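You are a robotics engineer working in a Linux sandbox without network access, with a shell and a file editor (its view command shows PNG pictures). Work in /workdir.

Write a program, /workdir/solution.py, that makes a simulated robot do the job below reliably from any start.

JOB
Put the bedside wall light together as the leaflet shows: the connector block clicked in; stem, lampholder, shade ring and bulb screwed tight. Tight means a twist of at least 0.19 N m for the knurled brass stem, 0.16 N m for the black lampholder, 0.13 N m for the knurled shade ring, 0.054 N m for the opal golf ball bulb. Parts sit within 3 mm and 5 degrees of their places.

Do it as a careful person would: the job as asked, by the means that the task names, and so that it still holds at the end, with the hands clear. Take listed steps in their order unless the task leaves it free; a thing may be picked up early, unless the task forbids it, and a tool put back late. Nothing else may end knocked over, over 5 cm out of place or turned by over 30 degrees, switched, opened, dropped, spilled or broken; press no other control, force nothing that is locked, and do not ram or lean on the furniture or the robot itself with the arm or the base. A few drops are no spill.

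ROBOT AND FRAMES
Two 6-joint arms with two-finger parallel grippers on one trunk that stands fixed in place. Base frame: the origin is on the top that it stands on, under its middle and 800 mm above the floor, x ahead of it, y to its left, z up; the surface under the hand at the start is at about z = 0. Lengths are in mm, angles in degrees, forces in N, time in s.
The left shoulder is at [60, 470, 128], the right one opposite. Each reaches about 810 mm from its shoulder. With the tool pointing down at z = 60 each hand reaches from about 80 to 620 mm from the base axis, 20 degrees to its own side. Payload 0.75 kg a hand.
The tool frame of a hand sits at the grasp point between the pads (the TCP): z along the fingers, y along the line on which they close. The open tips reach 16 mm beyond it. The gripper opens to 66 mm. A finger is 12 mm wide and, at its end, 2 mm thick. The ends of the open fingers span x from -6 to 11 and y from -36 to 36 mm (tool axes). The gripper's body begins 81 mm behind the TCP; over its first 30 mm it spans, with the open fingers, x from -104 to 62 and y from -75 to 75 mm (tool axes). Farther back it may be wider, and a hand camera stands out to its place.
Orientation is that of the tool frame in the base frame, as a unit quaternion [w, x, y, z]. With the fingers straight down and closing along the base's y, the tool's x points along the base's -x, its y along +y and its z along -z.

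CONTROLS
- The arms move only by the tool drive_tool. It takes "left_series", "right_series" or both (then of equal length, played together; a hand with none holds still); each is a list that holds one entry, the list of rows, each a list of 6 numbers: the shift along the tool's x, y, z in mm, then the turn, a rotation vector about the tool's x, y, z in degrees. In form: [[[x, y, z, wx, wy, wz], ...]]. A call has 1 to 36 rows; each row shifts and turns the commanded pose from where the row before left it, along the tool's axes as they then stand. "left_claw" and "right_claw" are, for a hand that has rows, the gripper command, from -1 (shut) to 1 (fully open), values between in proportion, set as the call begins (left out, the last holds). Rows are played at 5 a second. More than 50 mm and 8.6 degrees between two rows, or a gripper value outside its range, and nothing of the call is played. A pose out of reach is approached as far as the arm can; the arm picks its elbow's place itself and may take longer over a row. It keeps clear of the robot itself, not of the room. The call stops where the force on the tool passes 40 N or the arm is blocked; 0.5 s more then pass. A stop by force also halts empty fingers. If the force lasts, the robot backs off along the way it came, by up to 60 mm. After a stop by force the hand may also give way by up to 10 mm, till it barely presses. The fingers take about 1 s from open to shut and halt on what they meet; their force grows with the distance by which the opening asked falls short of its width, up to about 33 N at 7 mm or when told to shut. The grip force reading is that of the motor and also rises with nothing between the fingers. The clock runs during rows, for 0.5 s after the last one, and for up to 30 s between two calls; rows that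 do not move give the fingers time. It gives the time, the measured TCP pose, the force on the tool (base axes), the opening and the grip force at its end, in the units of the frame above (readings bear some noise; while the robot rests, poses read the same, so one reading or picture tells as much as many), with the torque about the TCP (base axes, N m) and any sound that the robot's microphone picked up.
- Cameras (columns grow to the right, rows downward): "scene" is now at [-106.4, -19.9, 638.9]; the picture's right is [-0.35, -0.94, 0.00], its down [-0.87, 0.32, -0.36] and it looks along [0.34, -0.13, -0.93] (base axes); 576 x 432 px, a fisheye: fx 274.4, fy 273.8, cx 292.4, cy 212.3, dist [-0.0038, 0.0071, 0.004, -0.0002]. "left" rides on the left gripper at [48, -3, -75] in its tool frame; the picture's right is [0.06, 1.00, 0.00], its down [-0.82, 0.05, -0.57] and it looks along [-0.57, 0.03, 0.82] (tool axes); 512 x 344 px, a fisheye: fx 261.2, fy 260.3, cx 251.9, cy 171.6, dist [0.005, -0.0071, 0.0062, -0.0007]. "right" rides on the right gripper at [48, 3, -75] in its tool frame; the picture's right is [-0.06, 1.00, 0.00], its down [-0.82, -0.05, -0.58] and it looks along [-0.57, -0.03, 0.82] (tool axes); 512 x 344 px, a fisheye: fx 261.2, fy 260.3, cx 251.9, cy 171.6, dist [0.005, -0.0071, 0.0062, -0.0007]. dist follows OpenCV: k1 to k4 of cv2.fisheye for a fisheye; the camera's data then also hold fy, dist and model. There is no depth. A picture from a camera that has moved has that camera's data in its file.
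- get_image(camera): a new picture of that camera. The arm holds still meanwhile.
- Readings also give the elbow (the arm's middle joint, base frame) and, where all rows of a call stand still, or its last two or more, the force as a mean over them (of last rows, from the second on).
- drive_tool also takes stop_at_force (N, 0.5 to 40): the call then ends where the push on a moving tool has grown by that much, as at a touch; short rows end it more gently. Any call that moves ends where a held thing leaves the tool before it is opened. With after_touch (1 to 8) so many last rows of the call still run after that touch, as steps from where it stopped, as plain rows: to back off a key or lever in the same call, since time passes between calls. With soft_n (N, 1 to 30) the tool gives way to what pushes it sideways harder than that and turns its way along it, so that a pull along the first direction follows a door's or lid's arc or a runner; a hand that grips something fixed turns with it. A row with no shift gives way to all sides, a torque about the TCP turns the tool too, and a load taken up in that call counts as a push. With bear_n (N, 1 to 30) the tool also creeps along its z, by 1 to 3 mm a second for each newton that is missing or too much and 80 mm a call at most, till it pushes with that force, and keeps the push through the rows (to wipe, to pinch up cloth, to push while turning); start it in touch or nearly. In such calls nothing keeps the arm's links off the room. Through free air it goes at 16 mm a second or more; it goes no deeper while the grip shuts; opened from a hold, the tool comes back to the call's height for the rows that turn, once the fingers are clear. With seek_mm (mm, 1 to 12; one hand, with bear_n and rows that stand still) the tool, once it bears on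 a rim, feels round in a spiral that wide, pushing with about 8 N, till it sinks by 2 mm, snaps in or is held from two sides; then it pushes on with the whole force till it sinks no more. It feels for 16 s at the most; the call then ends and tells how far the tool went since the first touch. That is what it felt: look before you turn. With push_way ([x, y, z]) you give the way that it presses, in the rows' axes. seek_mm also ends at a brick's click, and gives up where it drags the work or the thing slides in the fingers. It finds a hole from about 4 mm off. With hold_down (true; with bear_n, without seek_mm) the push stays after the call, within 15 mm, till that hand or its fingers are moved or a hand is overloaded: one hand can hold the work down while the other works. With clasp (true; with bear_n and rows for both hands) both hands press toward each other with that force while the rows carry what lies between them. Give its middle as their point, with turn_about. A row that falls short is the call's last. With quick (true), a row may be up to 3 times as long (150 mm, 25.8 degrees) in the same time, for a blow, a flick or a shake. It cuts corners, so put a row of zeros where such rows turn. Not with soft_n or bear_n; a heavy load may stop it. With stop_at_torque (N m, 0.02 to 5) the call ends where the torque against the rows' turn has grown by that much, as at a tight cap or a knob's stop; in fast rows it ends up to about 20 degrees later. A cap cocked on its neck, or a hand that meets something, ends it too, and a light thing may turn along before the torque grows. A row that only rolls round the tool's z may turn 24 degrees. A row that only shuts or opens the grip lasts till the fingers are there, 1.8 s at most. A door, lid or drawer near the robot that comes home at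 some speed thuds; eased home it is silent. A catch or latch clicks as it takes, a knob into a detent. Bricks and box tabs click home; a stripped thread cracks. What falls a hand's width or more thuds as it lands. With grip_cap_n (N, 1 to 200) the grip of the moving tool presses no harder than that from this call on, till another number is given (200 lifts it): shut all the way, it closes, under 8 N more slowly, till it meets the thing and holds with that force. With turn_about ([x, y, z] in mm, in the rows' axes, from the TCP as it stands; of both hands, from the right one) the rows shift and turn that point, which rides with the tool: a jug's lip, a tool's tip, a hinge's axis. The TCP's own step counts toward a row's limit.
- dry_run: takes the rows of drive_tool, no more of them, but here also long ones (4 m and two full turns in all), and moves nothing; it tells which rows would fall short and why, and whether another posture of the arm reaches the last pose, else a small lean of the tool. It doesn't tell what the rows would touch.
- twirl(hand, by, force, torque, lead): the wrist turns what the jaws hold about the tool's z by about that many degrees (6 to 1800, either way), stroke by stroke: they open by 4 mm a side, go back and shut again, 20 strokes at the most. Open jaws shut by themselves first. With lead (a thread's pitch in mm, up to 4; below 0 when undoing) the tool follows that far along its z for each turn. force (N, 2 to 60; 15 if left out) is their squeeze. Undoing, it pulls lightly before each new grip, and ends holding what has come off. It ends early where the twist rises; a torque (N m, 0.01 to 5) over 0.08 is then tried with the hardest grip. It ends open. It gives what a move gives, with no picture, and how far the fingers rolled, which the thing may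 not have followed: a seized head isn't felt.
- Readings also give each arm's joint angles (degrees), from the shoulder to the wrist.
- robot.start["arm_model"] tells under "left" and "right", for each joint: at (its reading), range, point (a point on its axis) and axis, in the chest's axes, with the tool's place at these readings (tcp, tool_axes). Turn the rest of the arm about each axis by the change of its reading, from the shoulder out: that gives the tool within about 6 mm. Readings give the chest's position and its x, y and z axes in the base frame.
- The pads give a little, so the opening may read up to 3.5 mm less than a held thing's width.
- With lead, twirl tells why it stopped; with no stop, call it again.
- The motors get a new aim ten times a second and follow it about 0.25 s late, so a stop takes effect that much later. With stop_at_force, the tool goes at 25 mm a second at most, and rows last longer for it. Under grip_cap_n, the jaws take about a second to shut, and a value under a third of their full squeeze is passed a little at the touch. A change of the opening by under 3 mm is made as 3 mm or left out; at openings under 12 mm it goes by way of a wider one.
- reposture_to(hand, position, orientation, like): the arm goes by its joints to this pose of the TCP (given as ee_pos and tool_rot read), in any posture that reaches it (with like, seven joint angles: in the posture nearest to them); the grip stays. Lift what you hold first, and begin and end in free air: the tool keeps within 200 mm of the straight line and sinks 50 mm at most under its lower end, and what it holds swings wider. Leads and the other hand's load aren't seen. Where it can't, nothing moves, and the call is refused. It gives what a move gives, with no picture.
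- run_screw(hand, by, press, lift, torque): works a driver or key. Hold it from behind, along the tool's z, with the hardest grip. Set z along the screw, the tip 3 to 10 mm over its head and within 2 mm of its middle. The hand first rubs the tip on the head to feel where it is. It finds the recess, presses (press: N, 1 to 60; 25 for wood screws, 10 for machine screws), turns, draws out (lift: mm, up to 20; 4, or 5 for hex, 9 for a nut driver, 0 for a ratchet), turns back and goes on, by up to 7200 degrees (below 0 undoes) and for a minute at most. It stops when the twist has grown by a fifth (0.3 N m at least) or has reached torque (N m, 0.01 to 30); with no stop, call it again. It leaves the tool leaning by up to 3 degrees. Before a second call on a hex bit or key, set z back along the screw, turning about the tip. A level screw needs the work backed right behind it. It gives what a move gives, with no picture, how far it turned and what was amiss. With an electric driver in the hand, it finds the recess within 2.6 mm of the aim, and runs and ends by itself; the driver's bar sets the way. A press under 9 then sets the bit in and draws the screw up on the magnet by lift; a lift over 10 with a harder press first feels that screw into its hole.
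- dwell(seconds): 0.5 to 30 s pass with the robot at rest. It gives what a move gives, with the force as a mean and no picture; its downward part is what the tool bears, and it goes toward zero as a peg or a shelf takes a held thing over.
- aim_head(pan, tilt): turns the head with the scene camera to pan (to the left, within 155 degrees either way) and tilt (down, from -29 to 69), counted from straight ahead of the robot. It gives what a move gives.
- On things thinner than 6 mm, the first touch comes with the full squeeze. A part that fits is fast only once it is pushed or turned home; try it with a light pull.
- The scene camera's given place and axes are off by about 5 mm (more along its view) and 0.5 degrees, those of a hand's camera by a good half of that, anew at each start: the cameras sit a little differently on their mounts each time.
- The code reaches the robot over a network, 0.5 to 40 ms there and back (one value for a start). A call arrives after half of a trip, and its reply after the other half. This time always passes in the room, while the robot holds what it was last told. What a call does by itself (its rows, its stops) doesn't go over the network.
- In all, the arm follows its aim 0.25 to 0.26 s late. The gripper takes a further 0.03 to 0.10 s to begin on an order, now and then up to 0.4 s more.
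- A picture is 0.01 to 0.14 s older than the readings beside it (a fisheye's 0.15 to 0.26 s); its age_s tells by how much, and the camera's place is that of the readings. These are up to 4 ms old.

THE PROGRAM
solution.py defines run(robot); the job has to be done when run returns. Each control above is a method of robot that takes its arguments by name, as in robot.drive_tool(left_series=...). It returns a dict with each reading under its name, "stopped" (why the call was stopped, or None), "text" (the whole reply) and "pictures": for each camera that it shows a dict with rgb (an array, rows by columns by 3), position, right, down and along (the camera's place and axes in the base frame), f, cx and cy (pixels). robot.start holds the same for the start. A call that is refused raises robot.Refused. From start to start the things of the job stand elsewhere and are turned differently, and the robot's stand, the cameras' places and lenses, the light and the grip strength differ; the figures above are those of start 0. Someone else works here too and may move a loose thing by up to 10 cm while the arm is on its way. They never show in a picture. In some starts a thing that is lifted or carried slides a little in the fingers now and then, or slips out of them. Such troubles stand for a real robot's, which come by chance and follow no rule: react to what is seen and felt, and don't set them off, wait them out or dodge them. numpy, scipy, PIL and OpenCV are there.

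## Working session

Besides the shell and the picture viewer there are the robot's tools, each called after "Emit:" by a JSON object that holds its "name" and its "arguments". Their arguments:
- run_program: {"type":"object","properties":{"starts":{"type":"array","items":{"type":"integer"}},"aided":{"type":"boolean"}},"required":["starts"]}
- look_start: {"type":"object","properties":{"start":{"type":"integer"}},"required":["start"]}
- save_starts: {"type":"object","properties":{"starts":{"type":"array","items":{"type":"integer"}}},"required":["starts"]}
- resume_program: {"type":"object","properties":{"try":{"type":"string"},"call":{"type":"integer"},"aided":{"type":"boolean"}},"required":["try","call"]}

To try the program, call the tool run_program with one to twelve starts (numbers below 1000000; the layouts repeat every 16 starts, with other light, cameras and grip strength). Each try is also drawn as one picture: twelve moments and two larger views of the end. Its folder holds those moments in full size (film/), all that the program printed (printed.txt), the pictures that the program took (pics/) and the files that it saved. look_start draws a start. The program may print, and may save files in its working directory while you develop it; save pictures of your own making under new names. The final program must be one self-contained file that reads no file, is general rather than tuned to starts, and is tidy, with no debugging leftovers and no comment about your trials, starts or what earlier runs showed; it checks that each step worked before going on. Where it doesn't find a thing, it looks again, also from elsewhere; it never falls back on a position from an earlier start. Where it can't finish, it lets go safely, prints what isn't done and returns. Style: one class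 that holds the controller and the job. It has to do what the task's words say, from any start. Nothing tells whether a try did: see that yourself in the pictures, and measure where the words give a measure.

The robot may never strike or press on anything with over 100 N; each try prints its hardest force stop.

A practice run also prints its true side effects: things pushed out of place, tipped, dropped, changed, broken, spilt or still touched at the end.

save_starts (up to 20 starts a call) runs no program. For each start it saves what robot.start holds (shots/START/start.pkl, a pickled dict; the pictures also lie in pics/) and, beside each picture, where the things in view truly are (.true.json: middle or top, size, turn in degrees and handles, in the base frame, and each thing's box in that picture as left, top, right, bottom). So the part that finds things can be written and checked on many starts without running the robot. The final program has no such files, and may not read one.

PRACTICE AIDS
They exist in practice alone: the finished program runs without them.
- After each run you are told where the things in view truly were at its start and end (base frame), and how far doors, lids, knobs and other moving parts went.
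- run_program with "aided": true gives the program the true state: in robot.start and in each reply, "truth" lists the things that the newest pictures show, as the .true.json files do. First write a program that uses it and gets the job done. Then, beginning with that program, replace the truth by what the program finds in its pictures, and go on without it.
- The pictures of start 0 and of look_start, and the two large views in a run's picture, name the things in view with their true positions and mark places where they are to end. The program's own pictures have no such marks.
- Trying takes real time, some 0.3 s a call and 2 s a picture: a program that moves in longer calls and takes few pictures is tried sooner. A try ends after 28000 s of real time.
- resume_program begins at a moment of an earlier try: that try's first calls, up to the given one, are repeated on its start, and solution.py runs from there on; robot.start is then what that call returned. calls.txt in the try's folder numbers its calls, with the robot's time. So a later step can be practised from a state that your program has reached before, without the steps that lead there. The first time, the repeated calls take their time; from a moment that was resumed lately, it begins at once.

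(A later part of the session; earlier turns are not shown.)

```bash
cd /workdir && cat src/o_handle.py
```

```text
    # ------------------------------------------------------------ planning

    def best_spin(self, move, T, rise):
        """How awkward it is at best to have the hand on the part at T, and the part's pose spun to suit."""
        arm, part, choices, best = move.arm, move.part, [], (np.inf, None)
        for spin in part.spins:
            tool, path = T @ spin @ move.hold.tool, []
            steps = (tool, tool @ shift(z=-BACK), shift(z=rise) @ tool, tool @ shift(z=-BACK / 2))
            askew = abs(abs(tool[2, 1]) - move.hold.slant)
            for step in steps if tool[2, 2] < .1 and askew < .6 else ():
                q = motor_angles(arm, step)
                if slack(arm, q) < 1 or abs(q[3]) > 100 or abs(q[5]) > 165 or path and np.abs(q - path[0]).max() > 40:
                    break
                path.append(q)
            if len(path) == len(steps):
                cramped = max(0, 15 - min(slack(arm, q) for q in path))
                cost = cramped / 4 + abs(path[0][3]) / 45 + abs(path[0][5]) / 120 + 6 * askew
                choices.append((cost, len(choices), path, T @ spin))
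        hand, bodies = hand_balls(move.opening), self.obstacles(arm, part)
        tips = np.r_[np.linalg.norm(hand[:, :3], axis=1) < move.opening / 2 + 18, np.zeros(10, bool)]
        for cost, _, path, spun in sorted(choices):
            if cost < best[0]:
                balls = np.array([arm_balls(arm, q, hand) for q in path])
                near, far = gap(np.vstack(balls[:, tips]), bodies, 8), gap(np.vstack(balls[:, ~tips]), bodies, 20)
                if near > 1 and far > 3:
                    best = min(best, (cost + (8 - near) / 4 + (20 - far) / 6, spun), key=lambda b: b[0])
        return best

    def moves(self, part, holds, gape=GAPE):
        return [Record(arm=arm, part=part, hold=hold, opening=min(hold.width + gape, 66), cost=hold.cost, poses=[])
                for hold, arm in product(holds, self.arms)]

    def narrow(self, moves, T, rise=LIFT):
        """Those of the moves, best first, whose hold also serves with the part at T."""
        kept = []
        for move in moves:
            cost, spun = self.best_spin(move, T, rise)
            if spun is not None:
                kept.append(altered(move, cost=move.cost + cost, poses=move.poses + [spun]))
        return sorted(kept, key=lambda move: move.cost)

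    def free_places(self, part, rest):
        """Other poses on the board with room round them, the nearest to the lamp's near side first."""
        bodies, here = self.bodies(part) + [(BENCH[1:] + FIXTURES, np.eye(4))], apply(part.pose, part.middle)
        places = sorted(product((-105, -85, -50, 0, 50, 90), range(-300, 301, 25)),
                        key=lambda p: np.hypot(p[0] + 105, .6 * (p[1] - self.arms[0].base[1, 3])))
        for (x, y), yaw in product(places, (90, 0, 180, 270) if any(rest) else (90,)):
            T = resting(part, rest, yaw, x, y, MAT_TOP)
            balls = move_balls(T, part.balls)
            changed = abs(tilt_of(T) - tilt_of(part.pose)) > 45 or np.hypot(*(here[:2] - (x, y))) > 50
            if changed and on_board(*balls[:, :2].T, 12).all() and gap(balls, bodies) > 20:
                yield T

    def choose_transfer(self, part, fitters=()):
        """A move that puts a part down elsewhere, as nearly ready for one of the fitters as can be; or None."""
        def serves(move, rest):
            return min(turn(*rest)[2] @ spin @ move.hold.tool[:, 2] for spin in part.spins) < -.3

        rests, holds = part.rests + part.odd, sorted(part.holds + part.spare, key=lambda hold: hold.cost)
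        takers = [self.narrow(self.moves(part, holds, gape), part.pose) for gape in (GAPE, GAPE / 2)]
        for (rank, rest), moves in product(enumerate(rests), takers):
            righters = [move for move in self.moves(part, holds)
                        if serves(move, rest) and any(serves(move, better) for better in rests[:rank])]
            then, found = righters[:12] if rank and fitters else fitters, []
            moves = [move for move in moves if serves(move, rest)][:8]
            for T in islice(self.free_places(part, rest), 60 if moves else 0):
                later = self.narrow(then, T)
                found += [altered(move, cost=move.cost + sum(after.cost for after in later[:1]))
                          for move in (self.narrow(moves, T)[:1] if later or not then else ())]
                if len(found) >= 6:
                    break
            if found:
                move = min(found, key=lambda move: move.cost)
                return altered(move, start=move.poses[0], end=move.poses[1], final=False)
        return None

    def make_room(self, part):
        """A move that takes the nearest loose part away from one that no hand can get at."""
        balls = move_balls(part.pose, part.balls)
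        loose = [other for other in self.parts if other is not part and not other.fitted and other.pose is not None]
        rooms = [gap(balls, [(other.solids, other.pose)], 50) for other in loose]
        for room, other in sorted(zip(rooms, loose), key=lambda pair: pair[0]):
            move = room < 50 and self.locate(other, apply(other.pose, other.middle)) and self.choose_transfer(other)
            if move:
                return move
        raise RuntimeError('no hand can take it from where it lies')

    def choose_move(self, part):
        """The next move for a part: onto the lamp, or else one that leads up to that."""
        fitters = self.narrow(self.moves(part, part.holds), part.seat, part.above)
        demand(fitters, 'no hand can bring it to its seat')
        for move in self.narrow(fitters, part.pose)[:1]:
            return altered(move, start=move.poses[1], end=move.poses[0], final=True)
        return self.choose_transfer(part, fitters[:4]) or self.make_room(part)

    # ------------------------------------------------------------ handling

    def holding(self, arm):
        return -4 < arm.opening - arm.width < 2 and arm.opening > .8

    def check_hold(self, arm, moved=True):
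        if not self.holding(arm):
            arm.held = None
            raise RuntimeError('it slipped out of the fingers')
        demand(moved, 'the hand met something')

    def confirm(self, arm, part, start):
        """Checks from close by that the part still lies at start, and gives that pose more exactly."""
        fit = self.fit_part(part, [self.snap(arm)], start, (3, 3, .2, .7, .7, 4), (6, 4, 3, 2))
        moved, part.taker = np.linalg.norm(fit.x[:3]), arm
        demand((fit.share > .4 or fit.count < 15) and moved < 6 and abs(fit.x[5]) < 8, 'it has been moved')
        part.pose, part.taker = fit.pose, None
        return fit.pose, moved

    def approach(self, move):
        """Brings the hand to just before the part, as wide open as there is room for; gives the part's pose."""
        arm, part, hold, start = move.arm, move.part, move.hold, move.start
        before = hold.tool @ shift(z=-min(24, np.ptp(apply(inv(hold.tool), part.skin)[:, 2])))
        path = [motor_angles(arm, start @ T) for T in (hold.tool @ shift(z=-BACK), before)]
        for opening in np.linspace(66, move.opening, 4):
            if self.clearance(arm, path, self.obstacles(arm, part), hand_balls(opening)) > 8:
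                break
        if abs(opening - arm.opening) > 3:
            self.spread(arm, opening)
        self.travel(arm, path[0])
        start, _ = self.confirm(arm, part, start)
        for _ in range(4):
            self.settle(arm, start @ before, 1.2)
            start, moved = self.confirm(arm, part, start)
            if moved < 1.5:
                return start
        raise RuntimeError('it does not lie still')

    def pick(self, move):
        """Takes the part, lifts it, and measures how it sits in the fingers."""
        arm, part, hold, start = move.arm, move.part, move.hold, self.approach(move)
        tool = start @ hold.tool
        if move.opening < arm.opening - 3:
            self.spread(arm, move.opening)
        for goal, within in ((shift(z=.7) @ tool, 6), (tool, 3)):
            demand(self.slide(arm, goal, .15), 'the fingers met something')
            miss = apply(inv(tool), self.tool(arm)[:3, 3])
            demand(miss[2] > -within and np.linalg.norm(miss) < 8, 'the fingers met something')
        self.settle(arm, tool, .9, 4)
        self.shut(arm, part.squeeze)
        arm.width = hold.width
        demand(self.holding(arm), 'the fingers missed it')
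        arm.held, arm.grip = part, inv(self.tool(arm)) @ start
        arm.grip = shift(y=-apply(arm.grip, inv(start)[:3] @ np.r_[tool[:3, 3], 1])[1]) @ arm.grip
        rise = max(LIFT, part.seat[2, 3] + part.above - start[2, 3]) if self.on_lamp(part) else LIFT
        self.check_hold(arm, self.slide(arm, shift(z=rise) @ self.tool(arm), .25))
        self.measure_held(arm)

    def carry(self, arm, T):
        """Brings the held part near a pose, and measures it there."""
        goal = motor_angles(arm, T @ inv(arm.grip))
        demand(slack(arm, goal) > -2, 'it sits badly in the fingers')
        self.park(self.other(arm))
        self.check_hold(arm, self.follow(arm, self.route(arm, goal), .8))
        self.measure_held(arm)

    def hover(self, arm, T, within=.8):
        """Brings the held part's foot exactly to a pose."""
        self.settle(arm, T @ inv(arm.grip), within, 5, arm.grip[:3, 3])
        self.check_hold(arm)

    def lower(self, arm, T):
        """Lowers the held part toward a pose, and gives the pose that it gets to."""
        self.check_hold(arm, self.slide(arm, T @ inv(arm.grip), .1, free=False, still=2))
        arm.held.pose = self.tool(arm) @ arm.grip
        return arm.held.pose

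    def release(self, arm, gape=GAPE):
        """Stops pressing, and opens the fingers."""
        self.follow(arm, [arm.q], free=False)
        self.spread(arm, min(arm.width + gape, 66))
        arm.held = None

    def withdraw(self, arm):
        """Draws the empty hand back along its fingers, or else upward."""
        for goal in (self.tool(arm) @ shift(z=-BACK), shift(z=BACK) @ self.tool(arm)):
            if slack(arm, motor_angles(arm, goal)) > -4:
                self.slide(arm, goal)
                break
        self.spread(arm, 66)

    def put_down(self, arm, T):
        part = arm.held
        self.carry(arm, shift(z=LIFT) @ T)
        self.hover(arm, shift(z=6) @ T, 1.5)
        self.lower(arm, shift(z=-1.5) @ T)
        self.release(arm)
        self.withdraw(arm)
        part.pose, part.leads = pose(np.r_[part.pose[:2, 3], T[2, 3]], T[:3, :3]), None
```

```bash
cd /workdir && cat src/n_look.py src/m_motion.py
```

```text
    # -------------------------------------------------------------- seeing

    def aim_head(self, pan, tilt):
        self.note(self.robot.aim_head(pan=pan, tilt=tilt))
        self.note(self.robot.dwell(seconds=.5))

    def overview(self):
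        """A picture from the head, with the arms out of its way."""
        for arm in self.arms:
            self.park(arm)
        picture = develop(self.robot.get_image(camera='scene')['pictures']['scene'])
        picture.pose = self.arms[0].base @ picture.given
        for arm in self.arms:
            hide_balls(picture, arm_balls(arm, arm.q, hand_balls(66)))
        if self.scenery:
            view = inv(picture.pose)
            others = [(solids, view @ T) for solids, T in self.bodies()]
            fit = fit_edges([(picture, BENCH[:3], lambda x: view @ twist(x), others)], (6, 6, 6, .5, .5, 1), (4, 3, 2, 2))
            picture.pose = inv(twist(fit.x)) @ picture.pose
        return picture

    def snap(self, arm):
        """A picture from a hand, with the place that it was taken from."""
        picture = develop(self.robot.get_image(camera=arm.hand)['pictures'][arm.hand])
        picture.arm, picture.q = arm, backward(arm, picture.given @ inv(arm.mount))
        hide_fingers(picture, true_mount(arm), arm.opening)
        if arm.held:
            arm.held.pose = true_tool(arm, picture.q) @ arm.grip
        sight_lamp(arm, picture, self.landmarks, self.bodies() + [(FIXTURES, np.eye(4))])
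        return picture

    def viewpoint(self, arm, point, distance, yaws=range(-180, 180, 30), tilts=(0, 15, 30, 45), unlike=(),
                  across=False, slope=None):
        """The handiest free posture in which the hand's camera sees the point past the fingers, or None.

        unlike holds the places of earlier views that this one is to differ from; across asks
        for a low view across the pattress, in which the lamp stands out against the mat; slope
        is the wanted angle between the view and the vertical.
        """
        toward = heading(apply(arm.base, arm.shoulder) - point)
        hand, bodies, choices = hand_balls(66), self.obstacles(arm), []
        bodies += [self.bulk(other) for other in self.arms if other.held]
        for yaw, tilt, lean in product(yaws, tilts, toward + np.array((0, -30, 30) if across else (0,))):
            T = turn(z=lean) @ turn(y=tilt) @ turn(z=yaw - lean) @ pose(R=DOWN)
            T[:3, 3] = point - apply(T @ arm.mount, distance * unit((0, -.35, 1)))
            q, eye = motor_angles(arm, T), apply(T, arm.mount[:3, 3])
            if slack(arm, q) > 3:
                alike = sum(max(0, 45 - angle_between(eye - point, place - point)) for place in unlike)
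                awkward = tilt / 12 + abs(q[5] - arm.q[5]) / 70 + abs(q[3]) / 40
                sideways = min(.8, abs(eye[0] - point[0]) / (eye[2] - point[2])) if across else 0
                steep = 0 if slope is None else abs(angle_between(eye - point, UP) - slope)
                choices.append((awkward + alike / 4 + steep / 3 - 10 * sideways, len(choices), q, eye))
        screens = [body for body in bodies if gap(np.r_[point, 0][None], [body]) > 18 and hasattr(body[0][0], 'edges')]
        for _, _, q, eye in sorted(choices):
            if self.clearance(arm, [q], bodies, hand) > 15 \
                    and in_sight(point[None] - eye, [(solids, shift(*-eye) @ T) for solids, T in screens])[0]:
                return q
        return None

    def look_at(self, point, distance, arm=None, first=None, **options):
        """A picture of a point from the given arm, or else from the first or the nearest one that can take it."""
        nearest = sorted(self.arms, key=lambda a: (a is not first, np.linalg.norm(apply(a.base, a.shoulder) - point)
                                                   + 120 * a.parked))
        for scale, arm in product((1, 1.25, 1.6), [arm] if arm else nearest):
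            q = self.viewpoint(arm, np.array(point, float), scale * distance, **options)
            if q is not None:
                self.travel(arm, q)
                return self.snap(arm)
        return None

    def find_bench(self):
        """Draws the arms in, and finds the pattress on its board with the head's camera."""
        for arm in self.arms:
            demand(self.follow(arm, [np.r_[arm.q[0], arm.home[1:5], arm.q[5]]], 1.3, opening=66), 'an arm is blocked')
        for pan, tilt in ((0, 60), (-25, 55), (25, 55), (0, 45)):
            self.aim_head(pan, tilt)
            bench = find_pattress(self.overview())
            if bench is not None:
                break
        demand(bench is not None, 'the pattress is nowhere to be seen')
        for arm in self.arms:
            arm.base = inv(bench)
        self.scenery = KEEP_OUT + [(BENCH + FIXTURES, np.eye(4))]

    def learn_arms(self):
        """Looks at the pattress from several sides, which tells how each arm differs from its readings."""
        clips = {-1: [0], 1: [0]}
        for arm in self.arms[::-1]:
            views = [(0, (15, 30, 45)), (-70, (0, 10, 20, 35)), (70, (30, 40)), (140, (10, 25, 40)), (30, (45, 35)),
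                     (90, (0, 10, 20, 35)), (-30, (40, 50)), (-110, (20, 35)), (110, (45, 55)), (50, (15, 25))]
            for yaw, tilts in views:
                picture = self.look_at((0, 0, PLATE_TOP), 190, arm, yaws=[-arm.side * yaw], tilts=tilts)
                for side in clips if picture and len(arm.sightings) > 1 else ():
                    clips[side] += clip_contrast(picture, side)
                if len(arm.sightings) >= 6:
                    break
            demand(len(arm.sightings) >= 4, f'the {arm.hand} hand can not make out the pattress')
        self.block.seat[1, 3] *= max(clips, key=lambda side: np.mean(clips[side]))
        self.landmarks = BENCH[1:]

    def track_lamp(self, arm):
        """Makes sure that the arm has seen the lamp since it was last touched."""
        for count, yaws in enumerate((range(-180, 180, 30), (60, 90, 120), (-60, -90, -120), (-30, 0, 30))):
            if not arm.sighted and self.shade.fitted and count % 2 == 0:
                self.look_at((0, 0, 140), 140, arm, yaws=yaws, slope=25)
            if not arm.sighted:
                self.look_at((0, 55 * arm.side, 32), 170, arm, yaws=yaws, tilts=(15, 30, 45, 60))
            if arm.sighted:
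                return
            loosen(arm, 2.5)
        raise RuntimeError('the pattress can not be made out')

    def touched(self):
        for arm in self.arms:
            if arm.sightings:
                loosen(arm, 1.5)

    def ground(self, x, y):
        """The height of what a thing at x, y would lie on."""
        if self.cover.fitted and abs(x) < 28 and abs(y) < 60:
            return COVER_TOP
        return PLATE_TOP if abs(x) < 42 and abs(y) < 77 else MAT_TOP * on_board(x, y)

    def search(self, picture, part, near=None, settled=None):
        """Where a picture seems to show a part; settled are the parts whose poses are to be trusted."""
        settled = [p for p in (self.parts if settled is None else settled) if p is not part and p.pose is not None]
        known = [NIPPLE.skin(1.5)] + [apply(p.pose, p.skin) for p in settled if p.colour is part.colour]
        others = [(p.solids, p.pose) for p in settled] + [([PATTRESS], np.eye(4))]
        return [fit for fit in search(picture, part, np.vstack(known), others, self.ground, near)
                if gap(move_balls(fit.pose, part.balls), TOOLS) > -8]

    def survey(self):
        """Looks where the loose parts lie; one that doesn't show keeps the place where it was last seen."""
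        picture, settled = self.overview(), [part for part in self.parts if part.fitted]
        for large in (True, False):
            loose = [part for part in self.parts if not part.fitted and (part.radius > 50) == large]
            finds = [(fit, part) for part in loose for fit in self.search(picture, part, settled=settled)]
            for part in loose:
                part.leads = []
            for fit, part in sorted(finds, key=lambda find: -find[0].score):
                middle = apply(fit.pose, part.middle)
                if fit.score > .35 and all(np.linalg.norm(middle - apply(p.pose, p.middle)) > 22 for p in settled):
                    part.leads.append(middle)
                    if len(part.leads) == 1 and fit.score > .56:
                        part.pose = fit.pose
                        settled.append(part)

    def screens(self, part):
        return self.bodies(part) + [([PATTRESS], np.eye(4))]

    def fit_part(self, part, pictures, T, spread, reaches=(5, 3, 2, 2)):
        return fit_part(part, pictures, T, spread, self.screens(part), reaches)

    def locate(self, part, near):
        """Looks for a part near a point from two sides, and measures its pose; tells whether it is there."""
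        distance, pictures = 125 + part.radius, []
        for _ in range(4):
            picture = self.look_at(near, distance, unlike=[picture.pose[:3, 3] for picture in pictures],
                                   first=part.taker)
            finds = self.search(picture, part, near) if picture else []
            guesses = [fit.pose for fit in finds[:2] if fit.score > .45]
            if part.pose is not None and picture and np.linalg.norm(apply(part.pose, part.middle) - near) < 20:
                guesses += [fit.pose for fit in [self.fit_part(part, [picture], part.pose, LOOSELY)] if fit.share > .5]
            if not guesses:
                return False
            pictures, near = pictures[-1:] + [picture], apply(guesses[0], part.middle)
            fit = max((self.fit_part(part, pictures, T, LOOSELY) for T in guesses), key=lambda f: f.merit)
            fit = self.steadied(part, pictures, reaimed(part, pictures, fit, self.screens(part), 180))
            if fit.share > .55 and fit.support > 12 * len(pictures):
                part.pose, near = squared(part, fit.pose), apply(fit.pose, part.middle)
                if len(pictures) == 2:
                    self.measure_neighbours(part, pictures)
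                    return True
        return False

    def steadied(self, part, pictures, fit):
        """The fit, or that of the part stood level on a face, where that is about as good."""
        up, middle = fit.pose[2, :3], apply(fit.pose, part.middle)
        face = max([sign * axis for sign in (1, -1) for axis in np.eye(3)[2 * part.round:]], key=up.dot)
        T = nudged(fit.pose, middle, np.r_[0, 0, 0, rot_vector(swing(fit.pose[:3, :3] @ face, UP))])
        drop = apply(T, part.skin)[:, 2].min() - self.ground(*middle[:2])
        if angle_between(up, face) > 15 or abs(drop) > 4:
            return fit
        level = self.fit_part(part, pictures, shift(z=-drop) @ T, (3, 3, .4, .01, .01, 5), (3, 2, 2))
        return level if level.share > fit.share - .05 else fit

    def measure_neighbours(self, part, pictures):
        for other in self.parts:
            if other is not part and not other.fitted and other.pose is not None \
                    and np.linalg.norm(other.pose[:3, 3] - part.pose[:3, 3]) < part.radius + other.radius + 50:
                fit = self.fit_part(other, pictures, other.pose, (4, 4, 2, 3, 3, 8), (6, 4, 3, 2))
                if fit.share > .55 and fit.support > 25:
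                    other.pose = fit.pose

    def find(self, part):
        """Finds a part: where it was left, else where the head sees it, else by going over the bench."""
        if part.leads is None and self.locate(part, apply(part.pose, part.middle)):
            return
        self.survey()
        places = part.leads[:3] + ([] if part.pose is None else [apply(part.pose, part.middle)])
        for i, near in enumerate(places):
            if all(np.linalg.norm(near - earlier) > 40 for earlier in places[:i]) and self.locate(part, near):
                return
        part.pose = None
        if self.inspect(part):
            return
        for y, x in product((-470, -320, -160, 0, 160, 310), (70, -90)):
            picture = self.look_at((x, y, 20), 250)
            for fit in self.search(picture, part)[:2] if picture else ():
                if fit.score > .5 and self.locate(part, apply(fit.pose, part.middle)):
                    return
        raise RuntimeError('it is nowhere to be seen')

    def look_on(self, arm):
        """A picture of what one hand holds from the other hand, which stays where it is if it is out already."""
        part, other = arm.held, self.other(arm)
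        picture = self.snap(other) if not other.parked else \
            self.look_at(part.pose[:3, 3], 125 + part.radius, other, tilts=(20, 35, 50, 65), slope=part.watched)
        demand(picture, 'the other hand can not watch it')
        hide_fingers(picture, inv(self.tool(arm)) @ picture.pose, arm.opening, 4)
        return picture

    def measure_held(self, arm, watched=False):
        """Finds how the held part sits in the fingers; the shade, which they show edge-on, only when watched."""
        part, fit = arm.held, None
        part.pose = self.tool(arm) @ arm.grip
        pictures = ([] if part is self.shade else [self.snap(arm)]) + ([self.look_on(arm)] if watched else [])
        if pictures:
            view = inv(self.tool(arm))
            fit = fit_held(part, [altered(picture, pose=view @ picture.pose) for picture in pictures], arm.grip,
                           [(solids, view @ T) for solids, T in self.bodies(part)])
            demand(fit.share > .25 or fit.count < 12, 'it has slid in the fingers')
            part.pose, arm.grip = inv(view) @ fit.pose, fit.pose
        return fit


def demand(condition, trouble):
    """Breaks off the present step unless the condition holds."""
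    if not condition:
        raise RuntimeError(trouble)


class Fitter:
    """Puts the wall light together."""

    def __init__(self, robot):
        self.robot = robot
        self.arms = [make_arm(robot.start, hand) for hand in ('left', 'right')]
        self.parts = make_parts()
        self.block, self.cover, _, _, _, self.shade, _, _ = self.parts
        self.scenery, self.landmarks, self.sounds = [], BENCH, []
        self.note(robot.start)

    # -------------------------------------------------------------- motion

    def note(self, reply):
        self.reply = reply
        self.sounds.append(str(reply.get('heard', '')))
        for arm in self.arms:
            arm.q = read_joints(arm, reply)
            arm.opening, arm.force = reply[arm.hand + '_opening'], np.array(reply[arm.hand + '_wrist_force'])
            arm.twist = -np.dot(reply[arm.hand + '_moment'], read_pose(reply, arm.hand)[:3, 2])

    def send(self, arm, commands, opening=None, **options):
        """Plays commands for the joints as rows for the tool; tells whether all were played."""
        arm.parked = False
        for first in range(0, len(commands), 36):
            aims = [forward(arm, q)[0] for q in [arm.command] + commands[first:first + 36]]
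            call = {arm.hand + '_series': [[untwist(inv(a) @ b).round(5).tolist() for a, b in zip(aims, aims[1:])]]}
            if opening is not None:
                call[arm.hand + '_claw'] = float(np.clip(opening / 33 - 1, -1, 1))
            self.note(self.robot.drive_tool(**call, **options))
            if self.reply['stopped']:
                arm.command = arm.q.copy()
                return False
            arm.command = commands[first:first + 36][-1]
        return True

    def follow(self, arm, path, speed=1., still=1, free=True, **options):
        """Leads the joints along a path of angles, commanding each ahead by its lag."""
        ways, here, commands = play_of(arm, arm.q, arm.command), arm.q, []
        for q in paced(arm, [arm.q] + list(path), speed):
            ways = np.clip(ways + (q - here) / .04, -1, 1)
            last, ahead, here = (commands or [arm.command])[-1], q - lag(arm, q, ways), q
            commands += paced(arm, [last, ahead], 1.55, ease=False)
        done = self.send(arm, commands + commands[-1:] * still, **options)
        if done and free:
            ways = np.where(np.abs(ways) == 1, ways, play_of(arm, arm.q, arm.command))
            arm.command = arm.command + .7 * (arm.q - lag(arm, arm.q, ways) - arm.command)
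        return done

    def tool(self, arm):
        return true_tool(arm, arm.q)

    def other(self, arm):
        return self.arms[arm is self.arms[0]]

    def bodies(self, but=None):
        return [(part.solids, part.pose) for part in self.parts if part.pose is not None and part is not but]

    def obstacles(self, arm, but=None):
        return self.scenery + self.bodies(but) + [(MAST, true_base(arm, arm.faults))]

    def bulk(self, arm):
        return [cluster(arm_balls(arm, arm.q, hand_balls(arm.opening)[::3]))], np.eye(4)

    def clearance(self, arm, path, bodies, hand):
        return gap(np.vstack([arm_balls(arm, q, hand) for q in path]), bodies)

    def route(self, arm, goal):
        """A free path to the goal: the straight one, or else a higher one, or one with the arm drawn in."""
        hand, bodies = hand_balls(arm.opening), self.obstacles(arm, arm.held) + [self.bulk(self.other(arm))]
        if arm.held:
            hand = np.vstack([hand, move_balls(arm.grip, arm.held.balls)])
        ends = [(balls[:, :3], gaps(balls, bodies, 14)) for balls in (arm_balls(arm, q, hand) for q in (arm.q, goal))]

        def lack(via):
            """How far a path falls short of the wanted room, and of the least; both are less near a tight end."""
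            balls = np.array([arm_balls(arm, q, hand) for q in paced(arm, [arm.q] + via + [goal], .6, ease=False)])
            rooms = gaps(np.vstack(balls), bodies, 14).reshape(balls.shape[:2])
            wanted = np.min([room - 1.5 + .15 * np.linalg.norm(balls[..., :3] - at, axis=-1) for at, room in ends], 0)
            return np.max(np.minimum(wanted, 12) - rooms), np.max(np.minimum(wanted, 4) - 2 - rooms)

        def raised(q, height):
            lifted = motor_angles(arm, shift(z=height) @ true_tool(arm, q)) if height else q
            return lifted if slack(arm, lifted) > -5 and abs(lifted - q).max() < 90 else q - (0, height / 8, 0, 0, 0, 0)

        def level(height):
            return [raised(q, max(0, height - true_tool(arm, q)[2, 3])) for q in (arm.q, goal)]

        def folded(q, share):
            return q + share * (arm.home - q) * (0, 1, 1, 1, 1, 0)

        vias = [level(height) for height in (0, 90, 120, 160, 200, 250, 290)]
        vias += [[a, folded(a, share), folded(b, share), b] for share in (.3, .6, 1) for a, b in vias[::2]]
        found = []
        for via in vias:
            found.append((*lack(via), via))
            if found[-1][0] <= 0:
                break
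        _, short, via = min(found, key=lambda f: (f[1] > 0, f[0]))
        demand(short <= 0, 'the arm has no free way')
        return via + [goal]

    def travel(self, arm, goal):
        if not self.other(arm).held:
            self.park(self.other(arm))
        demand(self.follow(arm, self.route(arm, goal), .8 if arm.held else 1.3), 'the arm was stopped on its way')

    def park(self, arm):
        if not arm.parked:
            demand(self.follow(arm, self.route(arm, arm.home), 1.4), 'the arm was stopped on its way back')
            arm.parked = True

    def slide(self, arm, goal, speed=.3, **options):
        """Moves the tool straight to a pose."""
        path = line(arm, self.tool(arm), goal)
        demand(slack(arm, path[-1]) > -4 and np.abs(np.diff([arm.q] + path, axis=0)).max() < 30, 'out of reach')
        return self.follow(arm, path, speed, **options)

    def settle(self, arm, goal, within=.7, tries=6, point=(0, 0, 0)):
        """Corrects the tool's pose till a point that rides with it is where the goal has it."""
        for _ in range(tries):
            miss = apply(self.tool(arm), point) - apply(goal, point)
            if np.linalg.norm(miss * (1, 1, .5)) < within and angle_between(self.tool(arm)[:3, 0], goal[:3, 0]) < 1.5:
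                break
            demand(self.slide(arm, goal, .4), 'the hand met something')

    def roll(self, arm, angle, pace, still=0, **options):
        """Rolls the hand clockwise, or back, to an angle of the wrist, by so many degrees a row."""
        goal = np.r_[arm.command[:5], arm.sense * angle]
        rows = int(abs(goal[5] - arm.command[5]) / pace) + 1
        return self.send(arm, list(np.linspace(arm.command, goal, rows + 1)[1:]) + [goal] * still, **options)

    def spread(self, arm, opening):
        self.send(arm, [arm.command] * 4, opening, grip_cap_n=200)

    def shut(self, arm, squeeze):
        """Shuts the fingers, and waits till they press."""
        self.send(arm, [arm.command] * (8 if squeeze >= 8 else 12), 0, grip_cap_n=squeeze)
        for _ in range(4):
            if self.reply[arm.hand + '_grasp_force'] < .6 * min(squeeze, 20):
                self.send(arm, [arm.command] * 3)
```

```bash
cd /workdir && cat dev/l.sh; ls runs | tail -9; W=210 dev/l.sh 028_start24 395 445; echo ......; W=210 dev/l.sh 028_start24 645 680
```

```text
#!/bin/bash
# l.sh RUN FROM TO : log lines between call numbers, without the noise
awk -v a=${2:-0} -v b=${3:-99999} '$1+0>=a && $1+0<=b && $1 ~ /^[0-9]+$/' /workdir/runs/$1*/log.txt | grep -v -E "${X:-snap|- park|track_lamp|> (pick|install|find|locate|insert)|< (find|pick|install|insert|put_down|screw|fit)|- (withdraw|survey|release)}" | sed -E 's/ +/ /g; s/\[ /[/g' | cut -c1-${W:-190}
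027_start9
028_start24
028_start25
028_start26
028_start27
028_start28
028_start30
028_start35
028_start38
 397 807 fit lampholder <[0.0 0.0 102.9] t0.0 h0> -> <[-0.1 0.1 102.0] t0.1 h-0> 0.14 of 62
 401 814 - shut [l [-0.8 0.6 148.9] t0 r-165 o26.7 F[0.0 -2.4 9.0] tw-0.01] 
 401 814 - regrip [l [-0.8 0.6 148.9] t0 r-165 o26.7 F[0.0 -2.4 9.0] tw-0.01] lampholder: mine [0.0 0.0 127.9] t0.0 ERR [0.0 0.0 1.9] t0 y177 
 402 816 - shut [l [-0.8 0.5 148.9] t0 r-165 o26.4 F[2.0 -5.6 8.7] tw0.01] 
 403 824 roll to -136.9 at -137.1 tw 0.08
 403 824 - tighten False [l [1.2 0.6 149.0] t0 r-137 o26.4 F[-0.6 1.2 -0.1] tw0.08] 
 407 828 fit lampholder <[0.0 0.0 102.9] t0.0 h0> -> <[0.1 -0.0 101.1] t0.1 h0> 0.13 of 64
 410 833 - shut [l [-1.2 -0.3 147.9] t0 r-165 o26.7 F[5.2 -8.7 -0.7] tw0.01] 
 410 833 - regrip [l [-1.2 -0.3 147.9] t0 r-165 o26.7 F[5.2 -8.7 -0.7] tw0.01] lampholder: mine [0.0 0.0 127.9] t0.0 ERR [0.0 0.0 1.9] t0 y150 
 412 840 - stroke False [l [-2.3 -0.1 148.6] t0 r164 o26.7 F[-0.1 1.0 -4.4] tw-0.02] 
 416 847 fit lampholder <[0.0 0.0 101.5] t0.0 h0> -> <[0.1 -0.2 100.4] t0.1 h-0> 0.18 of 57
 418 851 - shut [l [-0.3 -0.1 147.9] t0 r-165 o27.0 F[-1.9 2.6 2.6] tw0.02] 
 418 851 - regrip [l [-0.3 -0.1 147.9] t0 r-165 o27.0 F[-1.9 2.6 2.6] tw0.02] lampholder: mine [0.0 0.0 126.5] t0.0 ERR [0.0 0.0 2.5] t0 y-105 
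 420 852 !! stopped in row 14 (left hand): the torque grew by the amount asked; the commanded pose is now the measured one | None
 420 858 - stroke True [l [2.3 -2.6 146.9] t1 r-82 o27.0 F[2.1 -2.4 -1.1] tw-0.05] 
 424 862 fit lampholder <[0.0 0.0 101.1] t0.0 h0> -> <[0.1 -0.1 100.6] t0.2 h0> 0.17 of 68
 429 870 - shut [l [-0.4 -1.3 145.7] t0 r-165 o26.7 F[-4.5 7.9 -0.1] tw-0.02] 
 429 870 - regrip [l [-0.4 -1.3 145.7] t0 r-165 o26.7 F[-4.5 7.9 -0.1] tw-0.02] lampholder: mine [0.0 0.0 126.1] t0.0 ERR [0.0 0.0 2.1] t0 y175 
 430 873 - shut [l [-0.3 -1.4 145.6] t0 r-165 o26.4 F[-4.5 6.7 0.2] tw0.01] 
 431 884 roll to -137.1 at -138.3 tw 0.23
 431 884 - tighten False [l [1.1 -1.6 145.3] t0 r-138 o26.4 F[2.1 -4.0 7.2] tw0.23] 
 435 888 fit lampholder <[0.0 0.0 101.1] t0.0 h0> -> <[0.1 -0.3 99.4] t0.1 h-0> 0.17 of 60
 439 893 - shut [l [-1.3 0.8 147.0] t0 r-165 o26.7 F[4.1 -9.5 0.8] tw-0.03] 
 439 893 - regrip [l [-1.3 0.8 147.0] t0 r-165 o26.7 F[4.1 -9.5 0.8] tw-0.03] lampholder: mine [0.0 0.0 126.1] t0.0 ERR [0.0 0.0 2.1] t0 y148 
 441 894 !! stopped in row 2 (left hand): the torque grew by the amount asked; the commanded pose is now the measured one | None
 441 895 - stroke True [l [-1.3 2.0 147.0] t0 r-164 o26.7 F[-4.8 6.6 0.8] tw-0.17] 
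 445 899 fit lampholder <[0.0 0.0 101.1] t0.0 h0> -> <[-0.0 0.0 101.9] t0.2 h-0> 0.08 of 57
......
 648 1283 - shut [l [-1.0 -1.9 147.9] t0 r-165 o26.7 F[-1.0 0.4 5.9] tw0.01] 
 649 1284 < reach_thread left 
 649 1284 > screw left lampholder
 653 1288 fit lampholder <[0.0 0.0 102.5] t0.0 h0> -> <[0.2 0.1 102.1] t0.1 h0> 0.12 of 67
 655 1292 - shut [l [-1.9 0.9 147.2] t0 r-165 o26.7 F[2.3 -2.5 -0.7] tw-0.02] 
 655 1292 - regrip [l [-1.9 0.9 147.2] t0 r-165 o26.7 F[2.3 -2.5 -0.7] tw-0.02] lampholder: mine [0.0 0.0 127.5] t0.0 ERR [0.0 0.0 3.5] t0 y144 
 657 1293 !! stopped in row 2 (left hand): the torque grew by the amount asked; the commanded pose is now the measured one | None
 657 1294 - stroke True [l [-1.8 1.4 146.1] t0 r-163 o26.7 F[0.4 -0.3 1.3] tw-0.18] 
 661 1298 fit lampholder <[0.0 0.0 102.5] t0.0 h0> -> <[-0.3 -0.3 101.6] t0.1 h0> 0.13 of 61
 666 1305 - shut [l [-1.6 0.4 150.2] t0 r-165 o26.4 F[-2.7 6.5 -0.3] tw0.00] 
 666 1305 - regrip [l [-1.6 0.4 150.2] t0 r-165 o26.4 F[-2.7 6.5 -0.3] tw0.00] lampholder: mine [0.0 0.0 127.5] t0.0 ERR [0.0 0.0 3.5] t0 y144 
 667 1308 - shut [l [-1.5 0.2 150.2] t0 r-165 o25.7 F[-3.0 6.4 -0.1] tw0.02] 
 668 1308 !! stopped in row 4 (left hand): the torque grew by the amount asked; the commanded pose is now the measured one | None
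 668 1309 roll to -137.0 at -164.1 tw -0.05
 668 1309 - tighten True [l [-1.4 0.3 150.1] t0 r-164 o25.7 F[-1.9 4.0 -4.9] tw-0.05] 
 672 1315 == MARK inspect lampholder
 672 1315 > inspect lampholder
 678 1326 fit lampholder <[0.0 0.0 99.0] t0.0 h0> -> <[-0.9 -2.9 98.5] t2.9 h-0> 0.22 of 145
 678 1326 fit lampholder <[0.0 0.0 103.0] t0.0 h0> -> <[4.0 -2.3 99.3] t4.0 h0> 0.18 of 146
 678 1326 fit lampholder <[0.0 0.0 107.0] t0.0 h0> -> <[0.5 -0.5 104.6] t2.4 h0> 0.16 of 180
 678 1326 fit lampholder <[0.0 0.0 111.0] t0.0 h0> -> <[-1.2 -0.3 112.8] t0.7 h0> 0.15 of 191
 678 1326 < inspect False lampholder: mine [0.0 0.0 127.5] t0.0 ERR [0.0 0.0 3.5] t0 y144 
 678 1326 == MARK find lampholder
```

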